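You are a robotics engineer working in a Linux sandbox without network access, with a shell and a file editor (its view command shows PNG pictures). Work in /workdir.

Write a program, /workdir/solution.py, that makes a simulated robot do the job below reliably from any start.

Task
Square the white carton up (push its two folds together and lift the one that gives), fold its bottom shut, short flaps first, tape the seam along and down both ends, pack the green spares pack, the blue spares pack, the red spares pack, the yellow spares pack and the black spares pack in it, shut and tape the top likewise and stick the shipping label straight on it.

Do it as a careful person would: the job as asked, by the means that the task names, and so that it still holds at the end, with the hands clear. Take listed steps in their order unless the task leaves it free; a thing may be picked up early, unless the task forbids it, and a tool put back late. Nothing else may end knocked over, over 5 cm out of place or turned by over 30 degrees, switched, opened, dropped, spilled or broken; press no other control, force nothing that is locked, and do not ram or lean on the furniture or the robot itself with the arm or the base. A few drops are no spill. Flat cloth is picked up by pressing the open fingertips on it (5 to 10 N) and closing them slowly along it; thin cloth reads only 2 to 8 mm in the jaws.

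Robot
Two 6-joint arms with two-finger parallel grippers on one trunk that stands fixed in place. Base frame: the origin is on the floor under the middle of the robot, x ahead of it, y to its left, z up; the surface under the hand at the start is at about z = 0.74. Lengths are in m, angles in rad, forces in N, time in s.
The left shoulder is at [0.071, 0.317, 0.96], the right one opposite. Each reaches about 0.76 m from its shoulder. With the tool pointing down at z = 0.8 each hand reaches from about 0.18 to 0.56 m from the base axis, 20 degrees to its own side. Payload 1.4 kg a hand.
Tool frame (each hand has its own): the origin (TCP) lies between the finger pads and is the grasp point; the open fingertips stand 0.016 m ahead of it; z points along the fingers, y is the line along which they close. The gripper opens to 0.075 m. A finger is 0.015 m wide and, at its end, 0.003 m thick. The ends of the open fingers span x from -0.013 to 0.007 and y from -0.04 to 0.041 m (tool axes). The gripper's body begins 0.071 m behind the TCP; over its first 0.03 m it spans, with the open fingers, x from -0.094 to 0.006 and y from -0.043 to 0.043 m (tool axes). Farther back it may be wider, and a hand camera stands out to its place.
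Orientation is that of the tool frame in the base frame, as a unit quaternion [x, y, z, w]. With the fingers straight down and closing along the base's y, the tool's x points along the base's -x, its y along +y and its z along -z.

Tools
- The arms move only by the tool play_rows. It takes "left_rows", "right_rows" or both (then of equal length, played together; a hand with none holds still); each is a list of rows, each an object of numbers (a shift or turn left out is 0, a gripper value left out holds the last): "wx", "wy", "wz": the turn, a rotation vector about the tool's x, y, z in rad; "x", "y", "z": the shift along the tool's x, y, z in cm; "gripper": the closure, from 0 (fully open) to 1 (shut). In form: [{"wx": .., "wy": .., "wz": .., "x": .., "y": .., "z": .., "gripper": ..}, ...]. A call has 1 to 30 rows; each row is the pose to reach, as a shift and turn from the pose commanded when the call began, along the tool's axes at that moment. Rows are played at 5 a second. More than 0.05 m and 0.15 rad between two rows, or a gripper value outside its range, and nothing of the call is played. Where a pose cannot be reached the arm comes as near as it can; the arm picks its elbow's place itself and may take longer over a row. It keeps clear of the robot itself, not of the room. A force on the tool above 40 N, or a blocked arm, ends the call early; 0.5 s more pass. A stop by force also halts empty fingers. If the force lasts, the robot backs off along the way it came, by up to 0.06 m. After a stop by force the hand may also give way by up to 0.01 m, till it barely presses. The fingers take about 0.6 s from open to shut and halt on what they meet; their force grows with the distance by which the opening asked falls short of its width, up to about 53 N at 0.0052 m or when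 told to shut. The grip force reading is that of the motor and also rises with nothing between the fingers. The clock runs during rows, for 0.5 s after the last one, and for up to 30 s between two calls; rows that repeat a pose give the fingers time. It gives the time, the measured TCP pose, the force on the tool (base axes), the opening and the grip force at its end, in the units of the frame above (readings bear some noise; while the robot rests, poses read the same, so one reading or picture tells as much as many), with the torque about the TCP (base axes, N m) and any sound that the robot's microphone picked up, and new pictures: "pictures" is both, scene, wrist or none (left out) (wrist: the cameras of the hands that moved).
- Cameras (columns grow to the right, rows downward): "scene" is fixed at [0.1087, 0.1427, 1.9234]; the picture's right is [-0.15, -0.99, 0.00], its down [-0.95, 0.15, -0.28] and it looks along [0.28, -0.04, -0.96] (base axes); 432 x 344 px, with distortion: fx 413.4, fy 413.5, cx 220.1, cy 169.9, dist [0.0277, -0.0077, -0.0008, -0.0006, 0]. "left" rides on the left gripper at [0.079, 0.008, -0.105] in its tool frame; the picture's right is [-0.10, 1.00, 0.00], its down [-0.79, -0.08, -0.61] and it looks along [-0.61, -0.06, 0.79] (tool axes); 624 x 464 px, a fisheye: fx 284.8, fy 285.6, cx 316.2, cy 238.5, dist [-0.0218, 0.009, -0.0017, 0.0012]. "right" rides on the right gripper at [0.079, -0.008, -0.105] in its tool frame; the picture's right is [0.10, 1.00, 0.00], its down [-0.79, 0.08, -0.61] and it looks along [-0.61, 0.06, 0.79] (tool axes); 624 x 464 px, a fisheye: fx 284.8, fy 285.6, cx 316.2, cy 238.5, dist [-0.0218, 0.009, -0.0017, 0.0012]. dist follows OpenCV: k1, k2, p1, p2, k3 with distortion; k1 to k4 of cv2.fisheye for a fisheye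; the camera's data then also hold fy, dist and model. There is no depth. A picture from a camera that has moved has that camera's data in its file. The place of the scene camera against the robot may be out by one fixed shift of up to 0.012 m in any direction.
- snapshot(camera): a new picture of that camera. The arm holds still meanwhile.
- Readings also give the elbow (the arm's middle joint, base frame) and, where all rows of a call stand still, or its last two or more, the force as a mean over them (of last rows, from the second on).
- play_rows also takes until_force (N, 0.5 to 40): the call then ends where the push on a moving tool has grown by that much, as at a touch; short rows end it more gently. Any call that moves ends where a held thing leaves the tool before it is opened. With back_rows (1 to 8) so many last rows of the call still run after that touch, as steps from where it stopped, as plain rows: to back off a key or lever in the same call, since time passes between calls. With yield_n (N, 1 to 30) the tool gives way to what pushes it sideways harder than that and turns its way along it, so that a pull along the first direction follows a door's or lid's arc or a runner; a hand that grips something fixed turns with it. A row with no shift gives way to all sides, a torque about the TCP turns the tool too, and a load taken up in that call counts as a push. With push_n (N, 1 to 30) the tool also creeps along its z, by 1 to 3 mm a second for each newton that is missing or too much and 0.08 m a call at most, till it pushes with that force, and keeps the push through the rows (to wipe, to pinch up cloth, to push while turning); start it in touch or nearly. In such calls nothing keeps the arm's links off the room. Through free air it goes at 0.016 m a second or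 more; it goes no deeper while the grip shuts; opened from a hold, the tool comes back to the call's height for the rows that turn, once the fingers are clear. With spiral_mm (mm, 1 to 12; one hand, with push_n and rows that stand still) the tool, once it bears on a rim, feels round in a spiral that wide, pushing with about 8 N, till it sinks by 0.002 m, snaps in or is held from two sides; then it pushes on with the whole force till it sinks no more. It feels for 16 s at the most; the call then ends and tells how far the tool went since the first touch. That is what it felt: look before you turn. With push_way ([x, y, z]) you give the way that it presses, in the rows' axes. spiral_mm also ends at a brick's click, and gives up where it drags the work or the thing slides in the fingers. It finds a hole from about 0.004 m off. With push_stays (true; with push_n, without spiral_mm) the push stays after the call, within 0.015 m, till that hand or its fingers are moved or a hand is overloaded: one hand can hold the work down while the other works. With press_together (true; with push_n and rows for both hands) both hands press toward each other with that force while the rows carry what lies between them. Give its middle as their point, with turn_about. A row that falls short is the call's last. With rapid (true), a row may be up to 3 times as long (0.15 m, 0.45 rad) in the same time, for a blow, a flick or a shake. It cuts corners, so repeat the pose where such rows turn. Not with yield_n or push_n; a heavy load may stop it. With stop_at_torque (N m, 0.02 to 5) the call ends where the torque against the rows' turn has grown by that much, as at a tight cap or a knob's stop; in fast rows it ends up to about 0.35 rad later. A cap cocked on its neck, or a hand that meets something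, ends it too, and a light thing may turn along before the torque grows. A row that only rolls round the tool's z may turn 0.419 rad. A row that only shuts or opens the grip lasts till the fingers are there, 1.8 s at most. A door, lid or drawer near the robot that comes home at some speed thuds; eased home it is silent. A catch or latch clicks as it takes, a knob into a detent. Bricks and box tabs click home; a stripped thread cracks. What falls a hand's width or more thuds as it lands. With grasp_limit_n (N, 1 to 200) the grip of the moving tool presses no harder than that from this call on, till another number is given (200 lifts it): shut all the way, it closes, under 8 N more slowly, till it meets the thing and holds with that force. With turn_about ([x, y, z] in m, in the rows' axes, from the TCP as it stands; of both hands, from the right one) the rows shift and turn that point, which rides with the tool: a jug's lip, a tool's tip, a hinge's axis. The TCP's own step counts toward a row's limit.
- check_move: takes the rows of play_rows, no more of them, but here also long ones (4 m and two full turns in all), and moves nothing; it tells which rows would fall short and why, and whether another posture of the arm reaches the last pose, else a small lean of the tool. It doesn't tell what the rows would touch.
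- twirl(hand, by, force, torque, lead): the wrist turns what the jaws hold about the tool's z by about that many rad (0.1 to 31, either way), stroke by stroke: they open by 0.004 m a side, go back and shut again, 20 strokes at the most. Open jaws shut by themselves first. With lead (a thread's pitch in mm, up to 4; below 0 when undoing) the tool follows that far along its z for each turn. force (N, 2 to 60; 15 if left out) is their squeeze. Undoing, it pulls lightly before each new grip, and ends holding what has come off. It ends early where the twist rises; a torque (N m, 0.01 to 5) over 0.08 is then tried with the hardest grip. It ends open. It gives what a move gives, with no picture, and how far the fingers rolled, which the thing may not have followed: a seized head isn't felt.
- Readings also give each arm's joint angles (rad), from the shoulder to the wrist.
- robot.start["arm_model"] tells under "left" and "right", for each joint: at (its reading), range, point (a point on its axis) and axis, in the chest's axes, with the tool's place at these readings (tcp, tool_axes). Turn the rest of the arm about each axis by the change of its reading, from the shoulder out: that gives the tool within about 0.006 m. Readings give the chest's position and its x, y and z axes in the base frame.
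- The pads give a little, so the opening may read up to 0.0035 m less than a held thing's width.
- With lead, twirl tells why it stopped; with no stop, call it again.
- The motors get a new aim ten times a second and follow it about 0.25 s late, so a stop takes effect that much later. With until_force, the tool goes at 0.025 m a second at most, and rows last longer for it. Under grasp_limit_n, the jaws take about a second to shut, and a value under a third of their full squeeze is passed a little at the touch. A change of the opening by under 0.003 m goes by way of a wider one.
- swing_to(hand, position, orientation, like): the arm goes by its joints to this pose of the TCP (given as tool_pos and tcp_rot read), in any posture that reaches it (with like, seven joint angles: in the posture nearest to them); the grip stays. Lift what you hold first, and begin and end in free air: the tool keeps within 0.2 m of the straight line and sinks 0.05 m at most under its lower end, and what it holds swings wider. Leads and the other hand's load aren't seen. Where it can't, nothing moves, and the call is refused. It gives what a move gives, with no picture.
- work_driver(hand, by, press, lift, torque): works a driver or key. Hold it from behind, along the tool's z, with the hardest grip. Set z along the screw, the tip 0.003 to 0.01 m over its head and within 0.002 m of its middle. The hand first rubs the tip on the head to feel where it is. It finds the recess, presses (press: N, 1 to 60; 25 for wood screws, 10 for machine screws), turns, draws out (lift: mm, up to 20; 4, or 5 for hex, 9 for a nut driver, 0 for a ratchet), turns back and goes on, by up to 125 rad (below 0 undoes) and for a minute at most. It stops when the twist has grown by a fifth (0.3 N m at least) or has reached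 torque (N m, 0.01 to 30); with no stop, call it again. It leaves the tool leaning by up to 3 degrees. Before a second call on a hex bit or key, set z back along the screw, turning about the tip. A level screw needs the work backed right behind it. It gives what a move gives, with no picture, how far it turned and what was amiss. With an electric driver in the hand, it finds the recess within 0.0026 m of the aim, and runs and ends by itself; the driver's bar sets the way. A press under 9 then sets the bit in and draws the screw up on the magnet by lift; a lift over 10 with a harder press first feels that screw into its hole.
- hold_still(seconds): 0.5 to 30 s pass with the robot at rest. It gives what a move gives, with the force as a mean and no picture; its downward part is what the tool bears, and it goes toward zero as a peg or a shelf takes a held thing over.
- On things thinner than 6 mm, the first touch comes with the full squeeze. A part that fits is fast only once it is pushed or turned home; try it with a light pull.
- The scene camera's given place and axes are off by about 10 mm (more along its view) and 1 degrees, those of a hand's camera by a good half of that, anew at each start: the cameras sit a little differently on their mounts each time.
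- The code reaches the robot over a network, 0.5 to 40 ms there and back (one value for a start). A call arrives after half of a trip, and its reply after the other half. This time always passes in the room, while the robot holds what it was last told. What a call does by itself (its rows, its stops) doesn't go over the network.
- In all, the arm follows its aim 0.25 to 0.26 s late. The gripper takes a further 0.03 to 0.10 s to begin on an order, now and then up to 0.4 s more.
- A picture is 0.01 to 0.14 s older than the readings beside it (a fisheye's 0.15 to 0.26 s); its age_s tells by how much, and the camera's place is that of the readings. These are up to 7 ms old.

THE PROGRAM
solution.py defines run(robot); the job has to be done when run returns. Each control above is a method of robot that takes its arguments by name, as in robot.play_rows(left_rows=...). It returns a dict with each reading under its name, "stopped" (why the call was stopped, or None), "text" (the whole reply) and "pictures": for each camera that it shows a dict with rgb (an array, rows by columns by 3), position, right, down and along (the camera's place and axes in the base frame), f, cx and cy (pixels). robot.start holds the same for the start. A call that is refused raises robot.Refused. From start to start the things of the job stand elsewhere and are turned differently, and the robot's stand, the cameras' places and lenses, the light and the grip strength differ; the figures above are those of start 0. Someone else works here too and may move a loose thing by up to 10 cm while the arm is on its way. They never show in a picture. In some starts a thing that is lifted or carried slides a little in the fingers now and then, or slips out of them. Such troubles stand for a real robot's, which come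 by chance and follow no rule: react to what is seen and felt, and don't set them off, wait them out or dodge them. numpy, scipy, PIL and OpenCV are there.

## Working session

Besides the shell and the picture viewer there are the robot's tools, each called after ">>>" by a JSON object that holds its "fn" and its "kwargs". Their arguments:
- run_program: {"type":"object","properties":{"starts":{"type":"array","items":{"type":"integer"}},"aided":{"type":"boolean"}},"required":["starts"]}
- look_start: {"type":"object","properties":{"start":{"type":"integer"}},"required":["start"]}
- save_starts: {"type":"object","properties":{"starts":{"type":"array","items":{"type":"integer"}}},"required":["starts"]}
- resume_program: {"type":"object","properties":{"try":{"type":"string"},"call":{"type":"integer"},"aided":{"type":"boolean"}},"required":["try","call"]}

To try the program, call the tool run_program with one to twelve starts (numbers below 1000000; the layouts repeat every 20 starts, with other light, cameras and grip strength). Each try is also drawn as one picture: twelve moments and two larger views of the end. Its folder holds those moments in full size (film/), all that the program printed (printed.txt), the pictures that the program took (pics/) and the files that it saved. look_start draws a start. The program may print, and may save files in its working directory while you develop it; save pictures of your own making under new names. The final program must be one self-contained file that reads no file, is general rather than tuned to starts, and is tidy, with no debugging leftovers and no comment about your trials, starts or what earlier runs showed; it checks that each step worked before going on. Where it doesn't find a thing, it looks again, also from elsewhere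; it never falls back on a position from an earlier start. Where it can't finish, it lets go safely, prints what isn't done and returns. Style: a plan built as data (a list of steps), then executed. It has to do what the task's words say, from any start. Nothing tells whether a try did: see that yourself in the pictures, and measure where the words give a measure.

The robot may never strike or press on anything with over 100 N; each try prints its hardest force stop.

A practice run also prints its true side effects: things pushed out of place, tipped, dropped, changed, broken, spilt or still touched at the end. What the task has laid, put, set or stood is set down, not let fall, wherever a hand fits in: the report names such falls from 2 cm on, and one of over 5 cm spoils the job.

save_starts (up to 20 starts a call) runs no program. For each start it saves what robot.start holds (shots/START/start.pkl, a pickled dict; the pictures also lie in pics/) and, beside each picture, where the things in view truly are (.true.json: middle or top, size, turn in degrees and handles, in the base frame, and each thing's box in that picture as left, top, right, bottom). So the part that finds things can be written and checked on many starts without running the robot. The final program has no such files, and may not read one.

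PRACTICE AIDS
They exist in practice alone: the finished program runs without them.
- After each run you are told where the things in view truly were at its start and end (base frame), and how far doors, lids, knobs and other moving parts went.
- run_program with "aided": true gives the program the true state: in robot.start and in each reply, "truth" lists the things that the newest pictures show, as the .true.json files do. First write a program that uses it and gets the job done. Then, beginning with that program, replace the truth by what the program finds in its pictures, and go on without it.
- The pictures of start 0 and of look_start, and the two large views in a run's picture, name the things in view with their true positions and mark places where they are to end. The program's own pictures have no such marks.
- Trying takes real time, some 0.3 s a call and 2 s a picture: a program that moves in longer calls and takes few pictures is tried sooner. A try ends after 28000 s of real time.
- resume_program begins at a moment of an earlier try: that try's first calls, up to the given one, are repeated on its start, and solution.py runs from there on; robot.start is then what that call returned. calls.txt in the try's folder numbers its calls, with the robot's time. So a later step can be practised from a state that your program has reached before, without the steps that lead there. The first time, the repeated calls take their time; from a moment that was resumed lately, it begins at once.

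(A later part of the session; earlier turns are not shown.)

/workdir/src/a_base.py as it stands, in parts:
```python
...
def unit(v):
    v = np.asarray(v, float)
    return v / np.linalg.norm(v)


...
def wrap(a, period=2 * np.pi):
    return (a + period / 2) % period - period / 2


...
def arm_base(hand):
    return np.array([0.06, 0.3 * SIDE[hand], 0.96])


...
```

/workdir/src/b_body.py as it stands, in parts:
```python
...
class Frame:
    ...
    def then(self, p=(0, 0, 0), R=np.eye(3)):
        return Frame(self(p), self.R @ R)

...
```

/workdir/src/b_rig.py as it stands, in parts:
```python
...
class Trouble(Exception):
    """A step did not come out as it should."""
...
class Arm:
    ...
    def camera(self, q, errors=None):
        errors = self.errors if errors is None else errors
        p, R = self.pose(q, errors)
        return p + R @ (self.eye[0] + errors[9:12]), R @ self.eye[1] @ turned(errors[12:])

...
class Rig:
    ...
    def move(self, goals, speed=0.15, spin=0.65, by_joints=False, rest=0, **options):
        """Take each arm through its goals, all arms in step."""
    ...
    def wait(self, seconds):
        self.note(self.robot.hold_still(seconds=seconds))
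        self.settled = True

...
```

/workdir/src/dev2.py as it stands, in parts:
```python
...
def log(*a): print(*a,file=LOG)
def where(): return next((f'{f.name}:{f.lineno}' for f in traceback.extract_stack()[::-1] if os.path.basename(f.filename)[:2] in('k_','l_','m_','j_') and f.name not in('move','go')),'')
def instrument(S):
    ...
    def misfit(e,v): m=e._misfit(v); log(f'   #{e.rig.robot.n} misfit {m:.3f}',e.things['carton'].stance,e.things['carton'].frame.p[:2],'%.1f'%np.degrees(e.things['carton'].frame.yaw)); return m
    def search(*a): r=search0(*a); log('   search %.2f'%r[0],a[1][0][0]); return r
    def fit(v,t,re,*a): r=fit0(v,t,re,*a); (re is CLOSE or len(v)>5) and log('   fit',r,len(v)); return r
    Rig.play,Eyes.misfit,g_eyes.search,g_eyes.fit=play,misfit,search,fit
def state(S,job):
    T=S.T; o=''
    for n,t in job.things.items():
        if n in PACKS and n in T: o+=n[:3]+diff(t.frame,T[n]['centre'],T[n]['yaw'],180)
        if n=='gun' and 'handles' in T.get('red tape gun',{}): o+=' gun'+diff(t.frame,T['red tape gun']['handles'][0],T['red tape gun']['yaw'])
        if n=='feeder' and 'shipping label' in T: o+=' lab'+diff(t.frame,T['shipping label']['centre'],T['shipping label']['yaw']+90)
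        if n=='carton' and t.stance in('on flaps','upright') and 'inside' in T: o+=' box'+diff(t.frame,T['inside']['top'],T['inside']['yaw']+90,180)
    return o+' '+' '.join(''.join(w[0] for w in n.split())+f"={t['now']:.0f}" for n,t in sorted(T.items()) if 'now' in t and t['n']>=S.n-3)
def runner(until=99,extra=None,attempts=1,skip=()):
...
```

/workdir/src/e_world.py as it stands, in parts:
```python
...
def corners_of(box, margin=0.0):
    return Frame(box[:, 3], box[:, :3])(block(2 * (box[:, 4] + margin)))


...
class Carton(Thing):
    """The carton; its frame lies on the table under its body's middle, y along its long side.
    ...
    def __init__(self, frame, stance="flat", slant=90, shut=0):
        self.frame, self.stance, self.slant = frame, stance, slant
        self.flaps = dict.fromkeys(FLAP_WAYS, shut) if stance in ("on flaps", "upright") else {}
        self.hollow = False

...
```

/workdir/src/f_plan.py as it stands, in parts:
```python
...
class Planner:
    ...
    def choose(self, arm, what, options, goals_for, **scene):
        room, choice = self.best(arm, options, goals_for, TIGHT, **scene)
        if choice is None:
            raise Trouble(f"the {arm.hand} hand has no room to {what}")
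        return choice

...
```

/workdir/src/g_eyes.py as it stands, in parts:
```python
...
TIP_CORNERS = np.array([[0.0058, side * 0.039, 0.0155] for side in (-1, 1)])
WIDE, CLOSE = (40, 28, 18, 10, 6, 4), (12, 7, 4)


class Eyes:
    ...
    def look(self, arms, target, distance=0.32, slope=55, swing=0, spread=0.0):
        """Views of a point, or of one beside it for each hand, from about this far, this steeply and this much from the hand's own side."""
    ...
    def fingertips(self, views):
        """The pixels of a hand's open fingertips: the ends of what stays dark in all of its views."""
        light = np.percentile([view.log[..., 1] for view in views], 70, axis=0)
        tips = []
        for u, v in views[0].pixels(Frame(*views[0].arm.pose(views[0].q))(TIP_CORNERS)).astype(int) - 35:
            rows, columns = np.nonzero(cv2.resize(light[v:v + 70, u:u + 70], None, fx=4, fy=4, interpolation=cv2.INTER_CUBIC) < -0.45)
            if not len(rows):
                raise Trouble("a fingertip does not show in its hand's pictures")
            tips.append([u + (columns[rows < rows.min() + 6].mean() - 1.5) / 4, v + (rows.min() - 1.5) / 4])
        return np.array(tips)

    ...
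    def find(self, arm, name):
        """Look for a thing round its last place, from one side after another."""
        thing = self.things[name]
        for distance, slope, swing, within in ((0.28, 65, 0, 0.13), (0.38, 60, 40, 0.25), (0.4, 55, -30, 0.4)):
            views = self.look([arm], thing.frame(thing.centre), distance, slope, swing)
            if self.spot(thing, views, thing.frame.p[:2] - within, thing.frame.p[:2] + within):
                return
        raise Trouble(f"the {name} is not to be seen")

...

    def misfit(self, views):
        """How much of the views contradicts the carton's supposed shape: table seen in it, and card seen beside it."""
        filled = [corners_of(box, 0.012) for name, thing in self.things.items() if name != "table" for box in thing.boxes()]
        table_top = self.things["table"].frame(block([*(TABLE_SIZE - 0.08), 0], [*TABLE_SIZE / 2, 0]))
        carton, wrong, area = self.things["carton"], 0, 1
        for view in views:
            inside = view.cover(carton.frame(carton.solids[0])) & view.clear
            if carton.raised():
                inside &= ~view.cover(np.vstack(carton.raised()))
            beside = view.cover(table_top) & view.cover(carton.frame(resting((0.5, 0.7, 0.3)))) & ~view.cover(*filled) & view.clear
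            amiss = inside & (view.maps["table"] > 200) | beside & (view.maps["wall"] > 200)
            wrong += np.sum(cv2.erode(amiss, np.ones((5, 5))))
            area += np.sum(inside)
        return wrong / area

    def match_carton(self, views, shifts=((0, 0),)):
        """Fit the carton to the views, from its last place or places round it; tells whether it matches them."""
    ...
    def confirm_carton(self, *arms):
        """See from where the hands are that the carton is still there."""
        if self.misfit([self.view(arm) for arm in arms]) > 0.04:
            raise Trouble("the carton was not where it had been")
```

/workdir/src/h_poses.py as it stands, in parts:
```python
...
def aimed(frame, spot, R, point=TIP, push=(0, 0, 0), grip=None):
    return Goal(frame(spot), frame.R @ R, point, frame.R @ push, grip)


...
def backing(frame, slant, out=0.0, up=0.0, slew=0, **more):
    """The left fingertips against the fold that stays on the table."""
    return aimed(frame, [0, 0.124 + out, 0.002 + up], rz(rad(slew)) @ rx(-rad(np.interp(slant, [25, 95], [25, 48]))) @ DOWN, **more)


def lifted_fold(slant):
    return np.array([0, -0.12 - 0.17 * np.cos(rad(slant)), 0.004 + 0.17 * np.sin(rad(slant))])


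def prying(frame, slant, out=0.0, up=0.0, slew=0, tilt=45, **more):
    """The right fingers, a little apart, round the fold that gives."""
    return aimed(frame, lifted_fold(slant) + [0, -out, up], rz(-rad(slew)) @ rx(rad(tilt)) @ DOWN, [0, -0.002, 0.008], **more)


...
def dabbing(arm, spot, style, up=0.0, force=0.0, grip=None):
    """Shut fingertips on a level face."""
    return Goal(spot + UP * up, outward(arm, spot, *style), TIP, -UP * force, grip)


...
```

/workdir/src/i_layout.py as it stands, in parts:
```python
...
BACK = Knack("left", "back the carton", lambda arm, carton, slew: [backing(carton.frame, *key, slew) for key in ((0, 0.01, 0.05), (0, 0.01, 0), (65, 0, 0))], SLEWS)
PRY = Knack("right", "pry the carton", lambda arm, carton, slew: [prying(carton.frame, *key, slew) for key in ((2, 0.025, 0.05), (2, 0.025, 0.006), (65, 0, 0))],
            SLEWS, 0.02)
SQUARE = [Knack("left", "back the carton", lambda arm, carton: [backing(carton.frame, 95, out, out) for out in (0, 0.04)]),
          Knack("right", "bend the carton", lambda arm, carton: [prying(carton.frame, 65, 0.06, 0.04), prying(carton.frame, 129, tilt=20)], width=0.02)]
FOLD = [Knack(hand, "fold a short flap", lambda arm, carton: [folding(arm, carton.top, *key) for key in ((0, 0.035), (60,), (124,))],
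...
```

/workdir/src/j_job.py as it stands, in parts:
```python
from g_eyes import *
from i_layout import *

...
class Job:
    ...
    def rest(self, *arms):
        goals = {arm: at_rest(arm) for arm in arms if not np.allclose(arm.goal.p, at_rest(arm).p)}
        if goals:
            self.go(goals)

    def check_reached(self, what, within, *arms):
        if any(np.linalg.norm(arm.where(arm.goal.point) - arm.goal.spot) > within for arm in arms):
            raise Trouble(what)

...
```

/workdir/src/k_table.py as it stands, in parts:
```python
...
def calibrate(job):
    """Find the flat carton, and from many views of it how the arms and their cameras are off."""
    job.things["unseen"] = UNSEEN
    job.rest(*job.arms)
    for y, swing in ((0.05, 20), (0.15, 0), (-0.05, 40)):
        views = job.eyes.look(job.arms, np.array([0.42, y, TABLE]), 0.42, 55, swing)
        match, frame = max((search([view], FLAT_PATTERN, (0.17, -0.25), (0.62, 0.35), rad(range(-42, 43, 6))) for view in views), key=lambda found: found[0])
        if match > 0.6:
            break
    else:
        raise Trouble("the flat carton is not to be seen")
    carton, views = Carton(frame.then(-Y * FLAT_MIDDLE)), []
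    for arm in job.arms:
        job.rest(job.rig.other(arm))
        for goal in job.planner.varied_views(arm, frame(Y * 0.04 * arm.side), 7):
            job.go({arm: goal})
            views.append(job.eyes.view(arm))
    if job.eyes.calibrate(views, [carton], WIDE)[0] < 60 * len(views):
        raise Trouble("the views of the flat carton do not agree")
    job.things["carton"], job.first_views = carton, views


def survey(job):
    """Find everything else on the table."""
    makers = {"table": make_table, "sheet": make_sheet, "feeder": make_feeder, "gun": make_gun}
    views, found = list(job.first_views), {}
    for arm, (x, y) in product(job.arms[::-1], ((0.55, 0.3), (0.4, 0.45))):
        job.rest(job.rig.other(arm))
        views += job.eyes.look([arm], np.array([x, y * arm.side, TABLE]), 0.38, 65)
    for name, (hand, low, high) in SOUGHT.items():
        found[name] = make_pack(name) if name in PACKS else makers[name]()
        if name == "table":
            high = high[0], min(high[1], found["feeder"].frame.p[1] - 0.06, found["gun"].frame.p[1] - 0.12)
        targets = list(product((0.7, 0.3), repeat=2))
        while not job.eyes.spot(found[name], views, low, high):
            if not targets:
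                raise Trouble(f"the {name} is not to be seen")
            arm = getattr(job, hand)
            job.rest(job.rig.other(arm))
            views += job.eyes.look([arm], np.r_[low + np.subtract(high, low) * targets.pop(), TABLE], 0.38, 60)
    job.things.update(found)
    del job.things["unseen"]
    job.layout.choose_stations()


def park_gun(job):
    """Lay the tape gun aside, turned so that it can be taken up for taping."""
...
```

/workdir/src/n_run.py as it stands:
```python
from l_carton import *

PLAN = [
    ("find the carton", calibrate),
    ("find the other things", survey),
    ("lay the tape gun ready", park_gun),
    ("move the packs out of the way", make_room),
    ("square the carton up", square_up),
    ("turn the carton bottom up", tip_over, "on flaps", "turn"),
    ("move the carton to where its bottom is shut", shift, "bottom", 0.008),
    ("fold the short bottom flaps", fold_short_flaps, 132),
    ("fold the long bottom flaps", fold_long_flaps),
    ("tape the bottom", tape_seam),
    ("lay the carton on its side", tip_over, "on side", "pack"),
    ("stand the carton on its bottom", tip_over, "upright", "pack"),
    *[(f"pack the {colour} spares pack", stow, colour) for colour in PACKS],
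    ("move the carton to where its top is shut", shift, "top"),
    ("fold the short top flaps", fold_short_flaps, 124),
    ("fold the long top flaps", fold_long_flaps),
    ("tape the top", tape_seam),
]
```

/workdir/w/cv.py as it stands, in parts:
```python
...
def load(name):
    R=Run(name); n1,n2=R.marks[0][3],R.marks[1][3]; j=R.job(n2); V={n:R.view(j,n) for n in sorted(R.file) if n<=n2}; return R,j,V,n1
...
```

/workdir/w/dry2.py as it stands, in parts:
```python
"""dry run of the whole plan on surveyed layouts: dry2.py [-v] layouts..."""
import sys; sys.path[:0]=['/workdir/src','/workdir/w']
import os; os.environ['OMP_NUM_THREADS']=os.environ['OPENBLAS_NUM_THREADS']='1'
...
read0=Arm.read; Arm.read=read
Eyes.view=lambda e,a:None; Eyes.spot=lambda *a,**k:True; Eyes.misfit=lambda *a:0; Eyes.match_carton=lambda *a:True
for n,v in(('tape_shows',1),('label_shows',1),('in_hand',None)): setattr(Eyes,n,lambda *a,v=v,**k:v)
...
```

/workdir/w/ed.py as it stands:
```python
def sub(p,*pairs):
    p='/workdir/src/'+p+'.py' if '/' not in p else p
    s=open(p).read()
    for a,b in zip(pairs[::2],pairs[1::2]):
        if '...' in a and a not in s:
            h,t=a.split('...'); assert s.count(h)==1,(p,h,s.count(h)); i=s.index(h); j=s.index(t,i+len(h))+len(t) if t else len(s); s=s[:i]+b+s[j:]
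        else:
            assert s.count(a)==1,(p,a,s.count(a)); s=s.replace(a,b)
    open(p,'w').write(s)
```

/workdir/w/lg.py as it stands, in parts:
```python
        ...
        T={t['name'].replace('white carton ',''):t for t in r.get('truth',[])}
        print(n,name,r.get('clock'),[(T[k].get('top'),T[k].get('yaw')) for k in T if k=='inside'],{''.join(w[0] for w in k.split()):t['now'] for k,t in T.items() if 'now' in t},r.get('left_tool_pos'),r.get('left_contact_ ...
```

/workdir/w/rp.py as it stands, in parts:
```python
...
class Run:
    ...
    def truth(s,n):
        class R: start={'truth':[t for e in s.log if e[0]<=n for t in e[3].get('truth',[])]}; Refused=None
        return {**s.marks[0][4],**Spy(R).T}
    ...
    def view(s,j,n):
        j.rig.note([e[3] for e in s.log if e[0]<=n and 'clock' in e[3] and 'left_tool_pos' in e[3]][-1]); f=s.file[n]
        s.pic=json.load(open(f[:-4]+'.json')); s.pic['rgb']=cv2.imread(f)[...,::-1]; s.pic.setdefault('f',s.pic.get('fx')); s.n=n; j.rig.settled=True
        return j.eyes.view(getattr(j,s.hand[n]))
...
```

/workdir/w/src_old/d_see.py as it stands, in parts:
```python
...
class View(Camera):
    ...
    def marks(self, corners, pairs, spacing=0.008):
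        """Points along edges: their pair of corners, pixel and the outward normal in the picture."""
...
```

```bash
cd /workdir/w; cat > t.py <<'E'
from cv import *
def show(t,m): print(t,m,*[np.degrees(a.errors[:6]).round(1) for a in j.arms],*[(a.errors[6:12]*1000).round() for a in j.arms])
for name in ('058_start34','058_start33','055_start30','055_start31','055_start32'):
    R,j,V,n1=load(name); print(name)
    for a in j.arms: a.errors=np.zeros(15)
    for v in V.values(): v.p,v.R=v.arm.camera(v.q)
    W=[v for n,v in V.items() if n<=n1]
    for k in range(2): show('1st',j.eyes.calibrate(W,[j.carton],WIDE))
    th=[t for t in j.things.values() if t.outlines and t is not j.things['feeder']]
    for v in V.values(): v.p,v.R=v.arm.camera(v.q)
    fit(list(V.values()),th[1:],CLOSE)
    show('2nd',j.eyes.calibrate(list(V.values()),th,CLOSE)[:1])
    class S: T=R.truth(R.marks[1][3]); n=1e9
    print(state(S,j))
E
python3 t.py
```

```text
058_start34
1st [1863.] [ 0.4  0.8 -0.2  0.9  0.5 -1.8] [-0.2 -0.3  0.6  4.2 -1.   0.4] [5. 2. 2. 4. 6. 2.] [20. -3. -4. -2.  1.  5.]
1st [1862.] [ 0.4  0.8 -0.2  0.9  0.5 -1.8] [-0.2 -0.3  0.6  4.2 -1.   0.4] [5. 2. 2. 4. 6. 2.] [20. -3. -4. -2.  1.  5.]
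2nd [2120.] [ 0.2  0.7 -0.2  1.   0.5 -2.4] [-0.1  0.2  0.4  4.1 -1.   0.4] [5. 3. 1. 5. 6. 1.] [20. -3. -3. -1.  2.  4.]
 lab(-13 +6 +28.6) gun(-1 +2 -0.1)gre(-4 -0 +0.9)blu(-1 +0 -0.1)red(-1 -0 -0.1)yel(-3 +0 +0.1)bla(-3 +0 -2.0) 
058_start33
1st [1836.] [ 0.5  1.1  0.7 -1.3  2.2  0.9] [ 0.2 -0.4  0.8  0.4  2.6  2.2] [ 5.  5.  9.  1. -1.  0.] [ 3.  2. -1.  8.  6. -4.]
1st [1835.] [ 0.6  1.1  0.7 -1.3  2.2  0.9] [ 0.2 -0.4  0.8  0.4  2.6  2.2] [ 5.  5.  9.  1. -1.  0.] [ 3.  2. -1.  8.  6. -4.]
2nd [2041.] [ 0.2  0.7  0.5 -0.9  2.1 -0.4] [ 0.6  0.3  1.4 -0.5  2.6  1.7] [ 5.  6.  5.  2.  0. -1.] [ 5.  2.  5. 10.  6. -5.]
 lab(-7 -0 -0.1) gun(-1 -1 +0.9)gre(+2 +2 -1.0)blu(+1 +2 -0.1)red(+3 +1 -0.9)yel(+3 +4 -1.3)bla(+1 +1 +1.4) 
055_start30
1st [1701.] [-0.3  0.3  0.5 -1.6 -4.1 -1. ] [ 0.1  0.7  2.1 -0.8  1.8  0.4] [ -3.  -7.   3.   6.  -2. -17.] [14.  3.  9. -4. -3.  7.]
1st [1698.] [-0.3  0.3  0.5 -1.6 -4.1 -1. ] [ 0.1  0.7  2.1 -0.8  1.8  0.4] [ -3.  -7.   3.   6.  -2. -17.] [14.  2.  9. -4. -3.  7.]
2nd [1939.] [-0.8  0.3  0.4 -1.2 -4.1 -1.4] [ 0.7  0.3  3.  -1.2  1.7  1.2] [ -2.  -6.   0.   8.  -2. -19.] [16.  0. 11. -2. -3.  6.]
 lab(+3 +0 +0.6) gun(+4 -1 +1.0)gre(-1 -1 +0.1)blu(-3 +1 +0.1)red(+0 +1 -0.4)yel(-2 -2 +1.1)bla(-0 +1 +1.5) 
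055_start31
1st [1923.] [-0.1  1.   0.9  0.5 -0.6 -1.1] [ 0.1  0.3  1.5 -0.4 -0.6 -1.7] [11. -0.  8. -3. -1.  3.] [ 9. -1.  5. -4.  1.  9.]
1st [1921.] [-0.1  1.   0.9  0.5 -0.6 -1.1] [ 0.1  0.3  1.5 -0.4 -0.6 -1.7] [11. -0.  8. -3. -1.  3.] [ 9. -1.  5. -4.  1.  9.]
2nd [2132.] [-0.1  0.6  0.5  1.3 -0.4 -1.3] [ 0.2  0.3  1.6 -0.4 -0.7 -1.8] [11.  0.  3. -2. -1.  1.] [10. -2.  5. -3.  1.  8.]
 lab(+2 +1 +0.6) gun(+2 +0 +0.9)gre(-2 +2 +1.0)blu(-1 +2 -1.1)red(-1 +3 +0.4)yel(-2 +3 +0.4)bla(-3 +3 -0.9) 
055_start32
1st [1814.] [ 0.4 -0.1  1.7  3.2  0.2  1.9] [-0.5  0.   1.3 -6.1 -0.8  1.1] [24. -2.  2. 11.  3. -3.] [-17.  -1.   8.  -1.  -1.   8.]
1st [1817.] [ 0.4 -0.1  1.7  3.2  0.2  1.9] [-0.5  0.   1.3 -6.1 -0.8  1.1] [24. -2.  2. 11.  3. -3.] [-17.  -1.   8.  -1.  -1.   8.]
2nd [1935.] [-0.   0.2  1.4  3.6  0.2  1.3] [ 0.   0.3  1.2 -6.2 -0.7  1.7] [25.  1.  3. 13.  3. -5.] [-17.  -4.  10.  -1.  -1.   7.]
 lab(-0 +2 +0.1) gun(+1 -1 +0.5)gre(+1 +3 -0.5)blu(+0 +2 -0.5)red(-1 -0 -0.2)yel(+1 +1 -0.5)bla(+0 +2 +1.0) 
```

```bash
cd /workdir/w; cat > t.py <<'E'
from cv import *
for s in range(20):
    T={}
    for f in glob.glob(f'/workdir/shots/{s}/pics/*.true.json'):
        d=json.load(open(f)); d=d if isinstance(d,list) else d.get('things',d)
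        for t in d:
            if t['name']=='spares pack': T[max(t['size'])]=t
    o=[]
    for k,t in T.items():
        v=np.array(t['centre'])-arm_base('left'); d=np.hypot(*v[:2])
        if d>.52: o.append('%.3f:%.2f/%.0f'%(k,d,wrap(t['yaw']-np.degrees(np.arctan2(v[1],v[0])),180)))
    print(s,len(T),*o,end=' | ')
print()
for name in ('058_start34','058_start33','055_start30','055_start31','055_start32'):
    R,j,V,n1=load(name)
    for a in j.arms:
        W=[v for n,v in V.items() if 10<n<=n1 and v.arm is a]; p0=np.percentile; o=[]
        for q in (70,85,100):
            np.percentile=lambda x,_,axis:p0(x,q,axis=axis); o.append(j.eyes.fingertips(W).ravel().round(1))
        np.percentile=p0; print(o[1],o[0]-o[1],o[2]-o[1])
E
python3 t.py
```

```text
0 5 0.090:0.60/-79 0.060:0.53/-44 | 1 5 | 2 5 | 3 5 | 4 5 0.075:0.54/21 0.060:0.56/-71 | 5 5 0.090:0.55/-70 | 6 5 0.090:0.54/46 0.060:0.56/-60 | 7 5 0.085:0.64/83 0.075:0.67/88 | 8 5 0.090:0.59/-87 0.060:0.61/82 | 9 5 0.085:0.58/-10 0.075:0.53/-70 | 10 5 0.085:0.55/-86 0.075:0.58/-69 0.060:0.63/-40 | 11 5 0.060:0.58/73 | 12 5 0.085:0.56/41 0.075:0.64/-32 | 13 5 | 14 5 0.090:0.70/-31 0.062:0.61/-34 0.060:0.61/71 | 15 5 0.090:0.64/56 0.075:0.53/72 | 16 5 0.090:0.63/5 0.075:0.62/3 0.060:0.66/-7 | 17 5 | 18 5 0.090:0.53/5 | 19 5 0.062:0.54/71 | 
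[223.  223.4 375.9 211.4] [ 0.   0.  -0.1  0. ] [ 0.   0.2 -0.1  0. ]
[234.8 203.1 392.  216.9] [-17.2 -19.7   0.    0. ] [ 0.1  0.  -0.1  0. ]
[239.  214.1 391.8 201.1] [0.1 0.  0.  0. ] [0. 0. 0. 0.]
[230.7 210.4 376.3 221.9] [ 0.1  0.   0.1 -0.3] [0.1 0.2 0.  0. ]
[247.1 207.9 388.1 196.9] [ 0.1 -0.3  0.   0. ] [ 0.   0.  -0.1  0.2]
[241.4 198.9 402.2 212.6] [0. 0. 0. 0.] [0.  0.  0.1 0.3]
[237.4 209.9 397.3 197.1] [0. 0. 0. 0.] [0.1 0.  0.1 0.3]
[227.7 200.1 390.3 213.4] [ 0.  -0.2 -0.1 -0.3] [-0.1  0.   0.   0. ]
[241.7 230.4 387.9 219.1] [ 0.  -0.3 -0.1  0. ] [0.  0.  0.  0.3]
[237.3 204.9 395.3 218.6] [0. 0. 0. 0.] [ 0.1  0.2 -0.1  0.3]
```

```bash
cd /workdir/w; python3 - <<'E'
from ed import sub
sub('g_eyes','np.percentile([view.log[..., 1] for view in views], 70, axis=0)','np.max([view.log[..., 1] for view in views], axis=0)')
sub('k_table','''    carton, views = Carton(frame.then(-Y * FLAT_MIDDLE)), []
''','''    carton = Carton(frame.then(-Y * FLAT_MIDDLE))
''','''    del job.things["unseen"]
''','''    del job.things["unseen"]
    job.rest(job.left)
    views += job.eyes.find(job.right, "feeder")
    job.eyes.calibrate(views, [thing for thing in job.things.values() if thing.outlines], CLOSE)
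''','''    """Find everything else on the table."""''','''    """Find everything else on the table, and refine the calibration on all of it."""''')
sub('g_eyes','''        """Look for a thing round its last place, from one side after another."""''','''        """Look for a thing round its last place, from one side after another; gives the views that show it."""''',
'''thing.frame.p[:2] + within):
                return
''','''thing.frame.p[:2] + within):
                return views
''')
sub('h_poses','''def prying(frame...**more)
''','''def prying(frame, slant, out=0.0, up=0.0, slew=0, **more):
    """The back of a right finger against the fold that gives; upright at first, so that it bears on the upper layer."""
    tilt = np.interp(slant, [8, 65], [0, 35])
    return aimed(frame, lifted_fold(slant) + [0, -out, up], rz(-rad(slew)) @ rx(rad(tilt)) @ DOWN, [0, 0.015, 0.009 - tilt / 5000], **more)


def bending(frame, slant, out=0.0, up=0.0, **more):
    """The right fingers, a little apart, round the lifted fold."""
    return aimed(frame, lifted_fold(slant) + [0, -out, up], rx(rad(min(45, 88 - slant / 2))) @ DOWN, [0, -0.002, 0.008], **more)
''','np.interp(slant, [25, 95], [25, 48])','np.interp(slant, [15, 95], [20, 48])')
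sub('i_layout','''[prying(carton.frame, 65, 0.06, 0.04), prying(carton.frame, 129, tilt=20)]''','''[bending(carton.frame, 65, 0.06, 0.04), bending(carton.frame, 129)]''',
'((2, 0.025, 0.05), (2, 0.025, 0.006), (65, 0, 0))','((2, 0.015, 0.05), (2, 0.015, 0), (65, 0, 0))')
sub('e_world','''        self.frame, self.stance, self.slant = frame, stance, slant
''','''        self.frame, self.stance, self.slant = frame, stance, 2 if stance == "flat" else slant
''')
sub('l_carton','''def square_up(job):...    job.eyes.find_carton()
''','''def find_tube(job):
    """Find the carton at whatever slant its end walls have."""
    frame = job.carton.frame
    job.eyes.find_carton(others=[Carton(frame)] + [Carton(frame, "tube", slant) for slant in (20, 35, 50, 62, 72, 79, 85, 90, 95, 101)])


def square_up(job):
    """Push the folds together till the right one gives, lift it, and bend it past square so that it stays."""
    left, right = job.arms
    frame, first, slews = job.carton.frame, job.carton.slant, job.layout.style(BACK) + job.layout.style(PRY)
    job.go({left: backing(frame, first, 0.008, 0.05, slews[0], grip=1).but(Y * 0.04 * (first > 30)), right: prying(frame, first, 0.015, 0.05, slews[1], grip=0.72)})
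    job.eyes.confirm_carton(left, right)
    job.move({left: backing(frame, first, 0.006, 0, slews[0]), right: prying(frame, first, 0.015, 0, slews[1])}, speed=0.05)
    frame = frame.then(Y * 0.006)

    def squeeze(slant, force):
        push, up = unit([0, 0.12, 0.004] - lifted_fold(slant)) * force, 0.004 * (slant > 60)
        job.move({left: backing(frame, slant, 0, up, slews[0], push=[0, -push[1], 0 if up else -5]),
                  right: prying(frame, slant, 0, 0, slews[1], push=push)}, speed=0.04)

    for slant, force in ((2, 2), (3, 10), (8, 14), (15, 14), (25, 11), (40, 8), (60, 6)):
        if slant >= first:
            squeeze(slant, force)
    if not job.reached(0.022, right):
        for slant in (25, 2):
            squeeze(slant, 6)
        raise Trouble("the fold does not give")
    squeeze(max(first, 65), 4)
    frame, slews = job.layout.stations["square"].frame, (0, 0)
    job.things["carton"] = Carton(frame, "tube", 100)
    for slant in (80, 95):
        squeeze(slant, 4)
    job.move({right: [bending(frame, 95, 0.012, 0.008), bending(frame, 95), bending(frame, 100, push=[0, 2, -8])]}, speed=0.04)
    job.move({left: backing(frame, 95, 0.04, 0.04)})
    job.rest(left)
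    job.move({right: [bending(frame, slant, push=[0, 2, -8]) for slant in (115, 129)]}, speed=0.06)
    job.rig.wait(CREASE_TIME + 4)
    job.move({right: [bending(frame, slant, 0.015, 0.02) for slant in (130, 115, 105, 95, 85, 75, 65)] + [bending(frame, 65, 0.06, 0.04)]}, speed=0.04)
    find_tube(job)
    if abs(job.carton.slant - 90) > 6:
        raise Trouble("the carton does not stay square")
''')
sub('j_job','''    def check_reached(self, what, within, *arms):
        if any(np.linalg.norm(arm.where(arm.goal.point) - arm.goal.spot) > within for arm in arms):
''','''    def reached(self, within, *arms):
        return all(np.linalg.norm(arm.where(arm.goal.point) - arm.goal.spot) < within for arm in arms)

    def check_reached(self, what, within, *arms):
        if not self.reached(within, *arms):
''')
sub('g_eyes','''    def match_carton(self...    def confirm_carton''','''    def match_carton(self, views, carton, shift):
        """How many points of a carton's outline match the views once it is fitted to them from beside its place, and that fit."""
        carton = copy(carton)
        carton.frame = carton.frame.then([*shift, 0])
        matches = fit(views, [carton], WIDE)[0]
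        return matches * (self.misfit(views, carton) < MISFIT), carton

    def find_carton(self, arms=None, others=()):
        """Look at the carton from one side after another, till it is found as supposed or as one of the others; gives the views."""
        supposed = self.things["carton"]
        for distance, slope, swing in ((0.42, 55, 20), (0.46, 60, 45), (0.46, 65, -10)):
            views = self.look(arms or self.rig.arms, supposed.frame(supposed.centre * [1, 1, 0]), distance, slope, swing, 0.05)
            for shift in sorted(product((0, -0.08, 0.08), repeat=2), key=np.linalg.norm):
                matches, carton = max((self.match_carton(views, carton, shift) for carton in (supposed, *others)), key=lambda match: match[0])
                if matches >= 20 * len(views):
                    self.things["carton"] = carton
                    return views
        raise Trouble(f"the carton is not to be seen as it should be ({supposed.stance})")

    def confirm_carton''','''    def misfit(self, views):
        """How much of the views contradicts the carton's supposed shape: table seen in it, and card seen beside it."""
        filled = [corners_of(box, 0.012) for name, thing in self.things.items() if''','''    def misfit(self, views, carton):
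        """How much of the views contradicts a supposed carton: table seen in it, and card seen beside it."""
        filled = [corners_of(box, 0.012) for name, thing in {**self.things, "carton": carton}.items() if''',
'''        carton, wrong, area = self.things["carton"], 0, 1''','''        wrong, area = 0, 1''',
'''for arm in arms]) > 0.04''','''for arm in arms], self.things["carton"]) > MISFIT''','''(12, 7, 4)
''','''(12, 7, 4)
MISFIT = 0.03
''')
sub('dev2','''    def misfit(e,v): m=...return m
''','''    def misfit(e,v,c): m=e._misfit(v,c); log(f'   #{e.rig.robot.n} misfit {m:.3f}',c.stance,c.slant,c.frame.p[:2],'%.1f'%np.degrees(c.frame.yaw)); return m
''','''(re is CLOSE or len(v)>5) and log('   fit',r,len(v))''','''LOG.write(f'   fit {r} {len(v)}'+'\\n'*(re is CLOSE or len(v)>5))''')
sub('/workdir/w/dry2.py','Eyes.match_carton=lambda *a:True','Eyes.match_carton=lambda e,v,c,s:(99+(c.slant==90),c)')
E
cat > ../solution.py <<'E'
import sys; sys.path.insert(0,'/workdir/src')
from dev2 import *
def extra(S,job):
    L,R=job.arms; job.rest(R)
    def F(): return np.round(job.rig.last['left_contact_force']).astype(int)
    for force,beyond in ((5,0),(12,0),(4,1)):
        job.eyes.find(L,'green'); p=job.things['green']; spot=p.frame(UP*.04); home=unit((arm_base('left')-spot)*[1,1,0]); c0=np.array(S.T['green']['centre'])
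        spot=spot+beyond*(-home*.042-UP*.004)
        style=job.planner.choose(L,'r',[(t,0,0) for t in range(30,81,5)],lambda *s:[dabbing(L,spot,s,u) for u in(0,.04)],touch=['green'],width=.015)
        job.go({L:dabbing(L,spot,style,.04,grip=.8)}); job.move({L:dabbing(L,spot,style)},speed=.05); o=[style,F()]
        for k in range(3):
            job.move({L:dabbing(L,spot+home*.012*k,style,0,force)},speed=.04); o+=[F(),((L.where()-spot)*1000).round(),((S.T['green']['centre']-c0)*1000).round()[:2],'|']
        print(force,beyond,*o); job.move({L:[L.goal.but(push=0*UP),L.goal.but(UP*.04,push=0*UP)]},speed=.05)
run=runner(3,extra)
E
```

```text
(no output)
```

>>> {"fn": "resume_program", "kwargs": {"try": "058_start34", "call": 81, "aided": true}}

```text
start 34: the program ran to its end; ended at 165 s after 29 calls; force stops 0; side effects: none; picture: runs/061_start34/film.png
truly, at the start (base frame, m): white carton middle [0.401, 0.047, 0.742], turned -83.0 degrees; spares pack middle [0.748, 0.166, 0.76], turned 138.0 degrees; white carton inside top [0.357, 0.042, 0.828], turned -83.0 degrees; spares pack middle [0.435, 0.371, 0.756], turned 169.0 degrees; spares pack middle [0.497, 0.253, 0.753], turned -84.0 degrees; spares pack middle [0.663, 0.379, 0.755], turned -27.0 degrees; spares pack middle [0.674, 0.271, 0.752], turned 68.0 degrees; shipping label middle [0.682, -0.541, 0.815], turned -65.0 degrees; white carton back bottom flap middle [0.327, -0.132, 0.752], turned to 0.0 degrees (shut 90.0, open 0.0); white carton back wall middle [0.42, -0.121, 0.752], turned to 178.0 degrees (shut 90.0, open 0.0); white carton front bottom flap middle [0.308, 0.037, 0.742], turned to 0.0 degrees (shut 90.0, open 0.0); white carton left bottom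 flap middle [0.308, 0.072, 0.749], turned to 0.0 degrees (shut 90.0, open 0.0); white carton back top flap middle [0.514, -0.111, 0.752], turned to 0.0 degrees (shut 90.0, open 0.0); white carton left wall middle [0.397, 0.082, 0.749], turned to 2.0 degrees (shut 90.0, open 0.0); white carton front top flap middle [0.494, 0.058, 0.742], turned to 0.0 degrees (shut 90.0, open 0.0); white carton left top flap middle [0.486, 0.093, 0.749], turned to 0.0 degrees (shut 90.0, open 0.0)
truly, at the end (base frame, m): white carton middle [0.401, 0.047, 0.742], turned -83.0 degrees; spares pack middle [0.744, 0.163, 0.76], turned 137.0 degrees; white carton inside top [0.357, 0.042, 0.828], turned -83.0 degrees; spares pack middle [0.435, 0.371, 0.756], turned 169.0 degrees; spares pack middle [0.497, 0.253, 0.753], turned -84.0 degrees; spares pack middle [0.663, 0.379, 0.755], turned -27.0 degrees; spares pack middle [0.674, 0.271, 0.752], turned 68.0 degrees; shipping label middle [0.682, -0.541, 0.815], turned -65.0 degrees; white carton left top flap middle [0.486, 0.093, 0.749], turned to 0.0 degrees (shut 90.0, open 0.0); white carton front top flap middle [0.494, 0.058, 0.742], turned to 0.0 degrees (shut 90.0, open 0.0); white carton right bottom flap middle [0.335, -0.167, 0.745], turned to -0.0 degrees (shut 90.0, open 0.0); white carton back bottom flap middle [0.327, -0.132, 0.752], turned to 0.0 degrees (shut 90.0, open 0.0); white carton back wall middle [0.42, -0.121, 0.752], turned to 178.0 degrees (shut 90.0, open 0.0); carton leaflet middle [0.837, -0.181, 0.873], turned -91.0 degrees; red tape gun middle [0.472, -0.517, 0.769], turned -125.0 degrees; white carton back top flap middle [0.514, -0.111, 0.752], turned to 0.0 degrees (shut 90.0, open 0.0)
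truly, parts that move: white carton back bottom flap turns from 90 (shut) to 0 (open) degrees: 0 at the start, 0 to 0 on the way, 0 at the end; white carton back wall turns from 90 (shut) to 0 (open) degrees: 178 at the start, 178 to 178 on the way, 178 at the end; white carton front bottom flap turns from 90 (shut) to 0 (open) degrees: 0 at the start, 0 to 0 on the way, 0 at the end; white carton left bottom flap turns from 90 (shut) to 0 (open) degrees: 0 at the start, 0 to 0 on the way, 0 at the end; white carton back top flap turns from 90 (shut) to 0 (open) degrees: 0 at the start, 0 to 0 on the way, 0 at the end; white carton left wall turns from 90 (shut) to 0 (open) degrees: 2 at the start, 2 to 2 on the way, 2 at the end; white carton front top flap turns from 90 (shut) to 0 (open) degrees: 0 at the start, 0 to 0 on the way, 0 at the end; white carton left top flap turns from 90 (shut) to 0 (open) degrees: 0 at the start, 0 to 0 on the way, 0 at the end
5 0 (50, 0, 0) [-8  1  2] [-4  0  6] [ 3. -0.  0.] [0. 0.] | [ 4 -1  7] [-10.   2.   1.] [0. 0.] | [ 4 -2  6] [-21.   4.   1.] [0. 0.] |
12 0 (50, 0, 0) [-7  1  2] [ 1  0 15] [ 2. -3. -5.] [0. 0.] | [ 1  0 15] [-12.   1.  -5.] [0. 0.] | [ 2  0 15] [-23.   4.  -5.] [0. 0.] |
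4 1 (65, 0, 0) [-9  1  4] [-7  1  7] [ 5. -1.  5.] [0. 0.] | [7 0 4] [-6.  2.  6.] [-1.  0.] | [7 0 4] [-18.   9.   6.] [-3. -1.] |
t 164.8 real 26
```

```bash
cd /workdir; cat > solution.py <<'E'
import sys; sys.path.insert(0,'/workdir/src')
from dev2 import *
def extra(S,job):
    L,R=job.arms; job.rest(R)
    def F(): return np.round(job.rig.last['left_contact_force']).astype(int)
    for force,beyond,rolls,t0,ff in ((1,1,(105,-105),30,1),(6,0,(0,),50,4),(6,0,(95,-95),30,4),(6,0,(95,-95),50,4),(6,0,(0,),25,4)):
        job.eyes.find(L,'green'); p=job.things['green']; spot=p.frame(UP*.04); home=unit((arm_base('left')-spot)*[1,1,0]); c0=np.array(S.T['green']['centre'])
        if beyond: home=max((p.frame.R@X,-p.frame.R@X),key=home.__matmul__); spot=spot-home*.062-UP*.008
        style=job.planner.choose(L,'r',[(t,0,r) for t in range(t0,81,5) for r in rolls],lambda *s:[dabbing(L,spot,s,u) for u in(0,.04)],touch=['green'],width=.0)
        job.go({L:dabbing(L,spot,style,.04,grip=1)}); job.move({L:dabbing(L,spot,style)},speed=.05); o=[style,F()]
        for k in range(3):
            job.move({L:dabbing(L,spot+home*.015*k,style).but(push=-UP*force+home*ff*(k>0))},speed=.04); o+=[F(),((L.where()-spot)*1000).round(),((S.T['green']['centre']-c0)*1000).round()[:2],'|']
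        print(force,beyond,*o); job.move({L:[L.goal.but(push=0*UP),L.goal.but(UP*.04,push=0*UP)]},speed=.05)
run=runner(3,extra)
E
```

```text
(no output)
```

>>> {"fn": "resume_program", "kwargs": {"try": "058_start34", "call": 81, "aided": true}}

```text
start 34: the program ran to its end; ended at 179 s after 47 calls; force stops 0; side effects: none; picture: runs/062_start34/film.png
truly, at the start (base frame, m): white carton middle [0.401, 0.047, 0.742], turned -83.0 degrees; spares pack middle [0.748, 0.166, 0.76], turned 138.0 degrees; white carton inside top [0.357, 0.042, 0.828], turned -83.0 degrees; spares pack middle [0.435, 0.371, 0.756], turned 169.0 degrees; spares pack middle [0.497, 0.253, 0.753], turned -84.0 degrees; spares pack middle [0.663, 0.379, 0.755], turned -27.0 degrees; spares pack middle [0.674, 0.271, 0.752], turned 68.0 degrees; shipping label middle [0.682, -0.541, 0.815], turned -65.0 degrees; white carton back bottom flap middle [0.327, -0.132, 0.752], turned to 0.0 degrees (shut 90.0, open 0.0); white carton back wall middle [0.42, -0.121, 0.752], turned to 178.0 degrees (shut 90.0, open 0.0); white carton front bottom flap middle [0.308, 0.037, 0.742], turned to 0.0 degrees (shut 90.0, open 0.0); white carton left bottom flap middle [0.308, 0.072, 0.749], turned to 0.0 degrees (shut 90.0, open 0.0); white carton back top flap middle [0.514, -0.111, 0.752], turned to 0.0 degrees (shut 90.0, open 0.0); white carton left wall middle [0.397, 0.082, 0.749], turned to 2.0 degrees (shut 90.0, open 0.0); white carton front top flap middle [0.494, 0.058, 0.742], turned to 0.0 degrees (shut 90.0, open 0.0); white carton left top flap middle [0.486, 0.093, 0.749], turned to 0.0 degrees (shut 90.0, open 0.0)
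truly, at the end (base frame, m): white carton middle [0.401, 0.047, 0.742], turned -83.0 degrees; spares pack middle [0.675, 0.187, 0.76], turned 137.0 degrees; white carton inside top [0.357, 0.042, 0.828], turned -83.0 degrees; spares pack middle [0.435, 0.371, 0.756], turned 169.0 degrees; spares pack middle [0.497, 0.253, 0.753], turned -84.0 degrees; spares pack middle [0.663, 0.379, 0.755], turned -27.0 degrees; spares pack middle [0.674, 0.271, 0.752], turned 68.0 degrees; shipping label middle [0.682, -0.541, 0.815], turned -65.0 degrees; white carton left top flap middle [0.486, 0.093, 0.749], turned to 0.0 degrees (shut 90.0, open 0.0); white carton front top flap middle [0.494, 0.058, 0.742], turned to 0.0 degrees (shut 90.0, open 0.0); white carton left wall middle [0.397, 0.082, 0.749], turned to 2.0 degrees (shut 90.0, open 0.0); white carton right bottom flap middle [0.335, -0.167, 0.745], turned to -0.0 degrees (shut 90.0, open 0.0); white carton back bottom flap middle [0.327, -0.132, 0.752], turned to 0.0 degrees (shut 90.0, open 0.0); white carton back top flap middle [0.514, -0.111, 0.752], turned to 0.0 degrees (shut 90.0, open 0.0); white carton back wall middle [0.42, -0.121, 0.752], turned to 178.0 degrees (shut 90.0, open 0.0); red tape gun middle [0.472, -0.517, 0.769], turned -125.0 degrees
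truly, parts that move: white carton back bottom flap turns from 90 (shut) to 0 (open) degrees: 0 at the start, 0 to 0 on the way, 0 at the end; white carton back wall turns from 90 (shut) to 0 (open) degrees: 178 at the start, 178 to 178 on the way, 178 at the end; white carton front bottom flap turns from 90 (shut) to 0 (open) degrees: 0 at the start, 0 to 0 on the way, 0 at the end; white carton left bottom flap turns from 90 (shut) to 0 (open) degrees: 0 at the start, 0 to 0 on the way, 0 at the end; white carton back top flap turns from 90 (shut) to 0 (open) degrees: 0 at the start, 0 to 0 on the way, 0 at the end; white carton left wall turns from 90 (shut) to 0 (open) degrees: 2 at the start, 2 to 2 on the way, 2 at the end; white carton front top flap turns from 90 (shut) to 0 (open) degrees: 0 at the start, 0 to 0 on the way, 0 at the end; white carton left top flap turns from 90 (shut) to 0 (open) degrees: 0 at the start, 0 to 0 on the way, 0 at the end
1 1 (60, 0, 105) [-8  2  3] [-8  2  3] [1. 0. 3.] [0. 0.] | [ 7 -3  1] [-10.  10.   4.] [-11.   5.] | [ 6 -4  0] [-20.  19.   4.] [-21.  13.] |
6 0 (50, 0, 0) [-2  0  3] [-5  2  9] [ 2. -2. -1.] [0. 0.] | [ 3 -1 10] [-16.   2.  -2.] [0. 0.] | [ 2  0 11] [-31.   5.  -3.] [0. 0.] |
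6 0 (35, 0, 95) [-9  2  2] [-7  2  9] [-1.  1. -5.] [2. 0.] | [ 5 -1  7] [-18.   2.  -6.] [-12.   1.] | [ 6 -1  8] [-33.   5.  -5.] [-27.   4.] |
6 0 (50, 0, 95) [-5  1  3] [-1  0  8] [-2. -0. -3.] [0. 0.] | [ 4 -2  7] [-17.   4.  -4.] [0. 0.] | [ 3 -1  8] [-32.   8.  -4.] [0. 0.] |
6 0 (40, 0, 0) [0 0 3] [ 0  0 13] [-0. -0. -2.] [ 3. -1.] | [ 6 -1  8] [-16.   4.  -3.] [-10.   1.] | [6 0 9] [-30.   5.  -2.] [-24.   3.] |
t 179.5 real 38
```

```bash
cd /workdir/w; python3 - <<'E'
from ed import sub
sub('k_table','''    spot, frame = pack.frame(UP * PACKS[colour][2]), pack.frame
    homeward = unit((arm_base(arm.hand) - spot) * [1, 1, 0])
''','''    frame, homeward = pack.frame, unit((arm_base(arm.hand) - pack.frame.p) * [1, 1, 0])
    spot = frame(UP * PACKS[colour][2]) + homeward * (pack.width / 2 - 0.014)
''','''    styles = sorted(product(range(20...speed=0.05)
''','''    style = job.planner.choose(arm, f"reach the {colour} pack", product(range(15, 41, 5), (0,), (0, 100, -100)),
                               lambda *style: [dabbing(arm, spot + shift * k, style, up) for k in (0, 1) for up in (0, 0.03)], touch=[colour], width=0.015)
    start, end = (dabbing(arm, spot + shift * k, style, 0, 6) for k in (0, 1))
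    pull = start.push + 3 * unit(shift)
    job.go({arm: dabbing(arm, spot, style, 0.03, grip=1 if style[2] else 0.8)})
    job.move({arm: [dabbing(arm, spot, style), start, start.but(push=pull), end.but(push=pull), end,
                    dabbing(arm, spot + shift, style), dabbing(arm, spot + shift, style, 0.03)]}, speed=0.05)
''')
E
cat > ../solution.py <<'E'
import sys; sys.path.insert(0,'/workdir/src')
from dev2 import *
run=runner()
E
```

```text
(no output)
```

>>> {"fn": "resume_program", "kwargs": {"try": "058_start33", "call": 102, "aided": true}}

```text
start 33: the program ran to its end; ended at 199 s after 20 calls; force stops 0; side effects: none; picture: runs/063_start33/film.png
truly, at the start (base frame, m): white carton middle [0.348, 0.044, 0.742], turned -70.0 degrees; spares pack middle [0.398, 0.254, 0.76], turned 84.0 degrees; white carton inside top [0.306, 0.029, 0.828], turned -70.0 degrees; spares pack middle [0.274, 0.279, 0.756], turned -115.0 degrees; spares pack middle [0.511, 0.389, 0.753], turned 78.0 degrees; spares pack middle [0.374, 0.421, 0.755], turned 114.0 degrees; spares pack middle [0.534, 0.289, 0.752], turned 71.0 degrees; shipping label middle [0.424, -0.53, 0.815], turned -91.0 degrees; white carton front bottom flap middle [0.259, 0.012, 0.742], turned to 0.0 degrees (shut 90.0, open 0.0); white carton left bottom flap middle [0.251, 0.047, 0.749], turned to 0.0 degrees (shut 90.0, open 0.0); white carton back bottom flap middle [0.317, -0.148, 0.752], turned to 0.0 degrees (shut 90.0, open 0.0); white carton left wall middle [0.336, 0.077, 0.749], turned to 2.0 degrees (shut 90.0, open 0.0); white carton back wall middle [0.405, -0.116, 0.752], turned to 178.0 degrees (shut 90.0, open 0.0); white carton front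 top flap middle [0.436, 0.076, 0.742], turned to 0.0 degrees (shut 90.0, open 0.0); white carton left top flap middle [0.42, 0.108, 0.749], turned to 0.0 degrees (shut 90.0, open 0.0); white carton back top flap middle [0.494, -0.084, 0.752], turned to 0.0 degrees (shut 90.0, open 0.0)
truly, at the end (base frame, m): white carton middle [0.374, 0.01, 0.742], turned -79.0 degrees; spares pack middle [0.302, 0.397, 0.76], turned 121.0 degrees; white carton inside top [0.33, 0.001, 0.828], turned -79.0 degrees; spares pack middle [0.251, 0.242, 0.756], turned -111.0 degrees; spares pack middle [0.528, 0.396, 0.753], turned 91.0 degrees; spares pack middle [0.374, 0.421, 0.755], turned 114.0 degrees; spares pack middle [0.534, 0.289, 0.752], turned 71.0 degrees; shipping label middle [0.424, -0.53, 0.815], turned -91.0 degrees; white carton back wall middle [0.406, -0.157, 0.752], turned to 178.0 degrees (shut 90.0, open 0.0); white carton back bottom flap middle [0.314, -0.175, 0.752], turned to 0.0 degrees (shut 90.0, open 0.0); white carton back top flap middle [0.498, -0.139, 0.752], turned to 0.0 degrees (shut 90.0, open 0.0); white carton left wall middle [0.368, 0.044, 0.749], turned to 2.0 degrees (shut 90.0, open 0.0); white carton left top flap middle [0.456, 0.061, 0.749], turned to 0.0 degrees (shut 90.0, open 0.0); white carton left bottom flap middle [0.279, 0.027, 0.749], turned to 0.0 degrees (shut 90.0, open 0.0); white carton front bottom flap middle [0.282, -0.008, 0.742], turned to 0.1 degrees (shut 90.0, open 0.0); white carton front top flap middle [0.466, 0.027, 0.742], turned to 0.0 degrees (shut 90.0, open 0.0)
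truly, parts that move: white carton front bottom flap turns from 90 (shut) to 0 (open) degrees: 0 at the start, 0 to 0.1 on the way, 0.1 at the end; white carton left bottom flap turns from 90 (shut) to 0 (open) degrees: 0 at the start, 0 to 0 on the way, 0 at the end; white carton back bottom flap turns from 90 (shut) to 0 (open) degrees: 0 at the start, 0 to 0 on the way, 0 at the end; white carton left wall turns from 90 (shut) to 0 (open) degrees: 2 at the start, 2 to 2 on the way, 2 at the end; white carton back wall turns from 90 (shut) to 0 (open) degrees: 178 at the start, 178 to 178 on the way, 178 at the end; white carton front top flap turns from 90 (shut) to 0 (open) degrees: 0 at the start, 0 to 0 on the way, 0 at the end; white carton left top flap turns from 90 (shut) to 0 (open) degrees: 0 at the start, 0 to 0 on the way, 0 at the end; white carton back top flap turns from 90 (shut) to 0 (open) degrees: 0 at the start, 0 to 0 on the way, 0 at the end

 ['square_up:44'] Trouble('the carton does not stay square')
t 198.5 real 28
```

```bash
cd /workdir; cut -c1-130 runs/063_start33/trace.txt | head -14; cd w;  python3 - <<'E'
from rp import *
L=pickle.load(open('../runs/063_start33/log.pkl','rb'))
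for n,nm,kw,r in L[4:14]:
    T={t['name'].replace('white carton ',''):t for t in r['truth']}
    print(n,[(T[k].get('pivot',T[k]['centre'])) for k in('white carton','back wall') if k in T])
E
```

```text
#103 t=152 square_up:14 L e[-4  2  0] F[ 1  1 -3] w69.5 m0.77 R e[ 1 -1  0] F[-5 -1 -1] w20.9 m0.20  
   #106 misfit 0.000 flat 90 [0.35  0.044] 19.1
#107 t=155 square_up:16 L e[-19 -13  30] F[ 6  4 32] w67.3 m0.76 R e[-1  0  0] F[ 0 -1  1] w20.9 m0.38  
#108 t=156 squeeze:21 L e[-15 -13  23] F[-2  9 13] w68.8 m0.76 R e[-1  3 -1] F[5 1 2] w20.9 m0.43  
#109 t=160 squeeze:21 L e[-24  -9  18] F[-8  5 13] w69.2 m0.83 R e[ 0  4 -2] F[ 5 -1  0] w20.9 m0.56  
#110 t=162 squeeze:21 L e[-24  -7  20] F[-7 10 17] w68.8 m0.74 R e[1 4 0] F[-5 -2  0] w20.9 m0.63  
#111 t=164 square_up:36 R e[  2  -4 -12] F[1 0 1] w20.9 m0.65  
#112 t=165 square_up:37 L e[ 5 -4  2] F[0 1 0] w69.5 m0.73  
#113 t=167 rest:31 L e[ 2 -4  0] F[1 1 0] w69.5 m0.17  
#114 t=169 square_up:39 R e[ 2 -3 -9] F[-5 -2 -1] w20.9 m0.61  
#117 t=192 square_up:41 R e[2 1 1] F[-4  2 -1] w20.9 m0.17  
#119 t=197 find_tube:7 L e[-2 -1 -1] F[1 0 0] w69.5 m0.55 R e[-1  1 -1] F[ 2 -2  0] w20.9 m0.47  
   fit [23.] 2   #122 misfit 0.295 tube 100 [0.434 0.011] -0.1
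   fit [243.] 2   #122 misfit 0.000 flat 2 [0.377 0.008] 10.2
107 [[0.348, 0.044, 0.742], [0.446, -0.229, 0.75]]
108 [[0.348, 0.044, 0.742], [0.446, -0.229, 0.75]]
109 [[0.374, 0.01, 0.742], [0.429, -0.275, 0.75]]
110 [[0.374, 0.01, 0.742], [0.429, -0.275, 0.75]]
111 [[0.374, 0.01, 0.742], [0.429, -0.275, 0.75]]
112 [[0.374, 0.01, 0.742], [0.429, -0.275, 0.75]]
113 [[0.374, 0.01, 0.742], [0.429, -0.275, 0.75]]
114 [[0.374, 0.01, 0.742], [0.429, -0.275, 0.75]]
115 [[0.374, 0.01, 0.742], [0.429, -0.275, 0.75]]
116 [[0.374, 0.01, 0.742], [0.429, -0.275, 0.75]]
```

```bash
cd /workdir/w; python3 - <<'E'
from ed import sub
sub('l_carton','''backing(frame, first, 0.008, 0.05, slews[0], grip=1).but(Y * 0.04 * (first > 30))''','''backing(frame, first, 0.008, 0.05, slews[0], grip=1)''')
sub('dev2','''            first=[s[0]''','''            if 'carton' in job.things and job.carton.stance=='flat': job.carton.slant=2
            first=[s[0]''')
E
```

```text
(no output)
```

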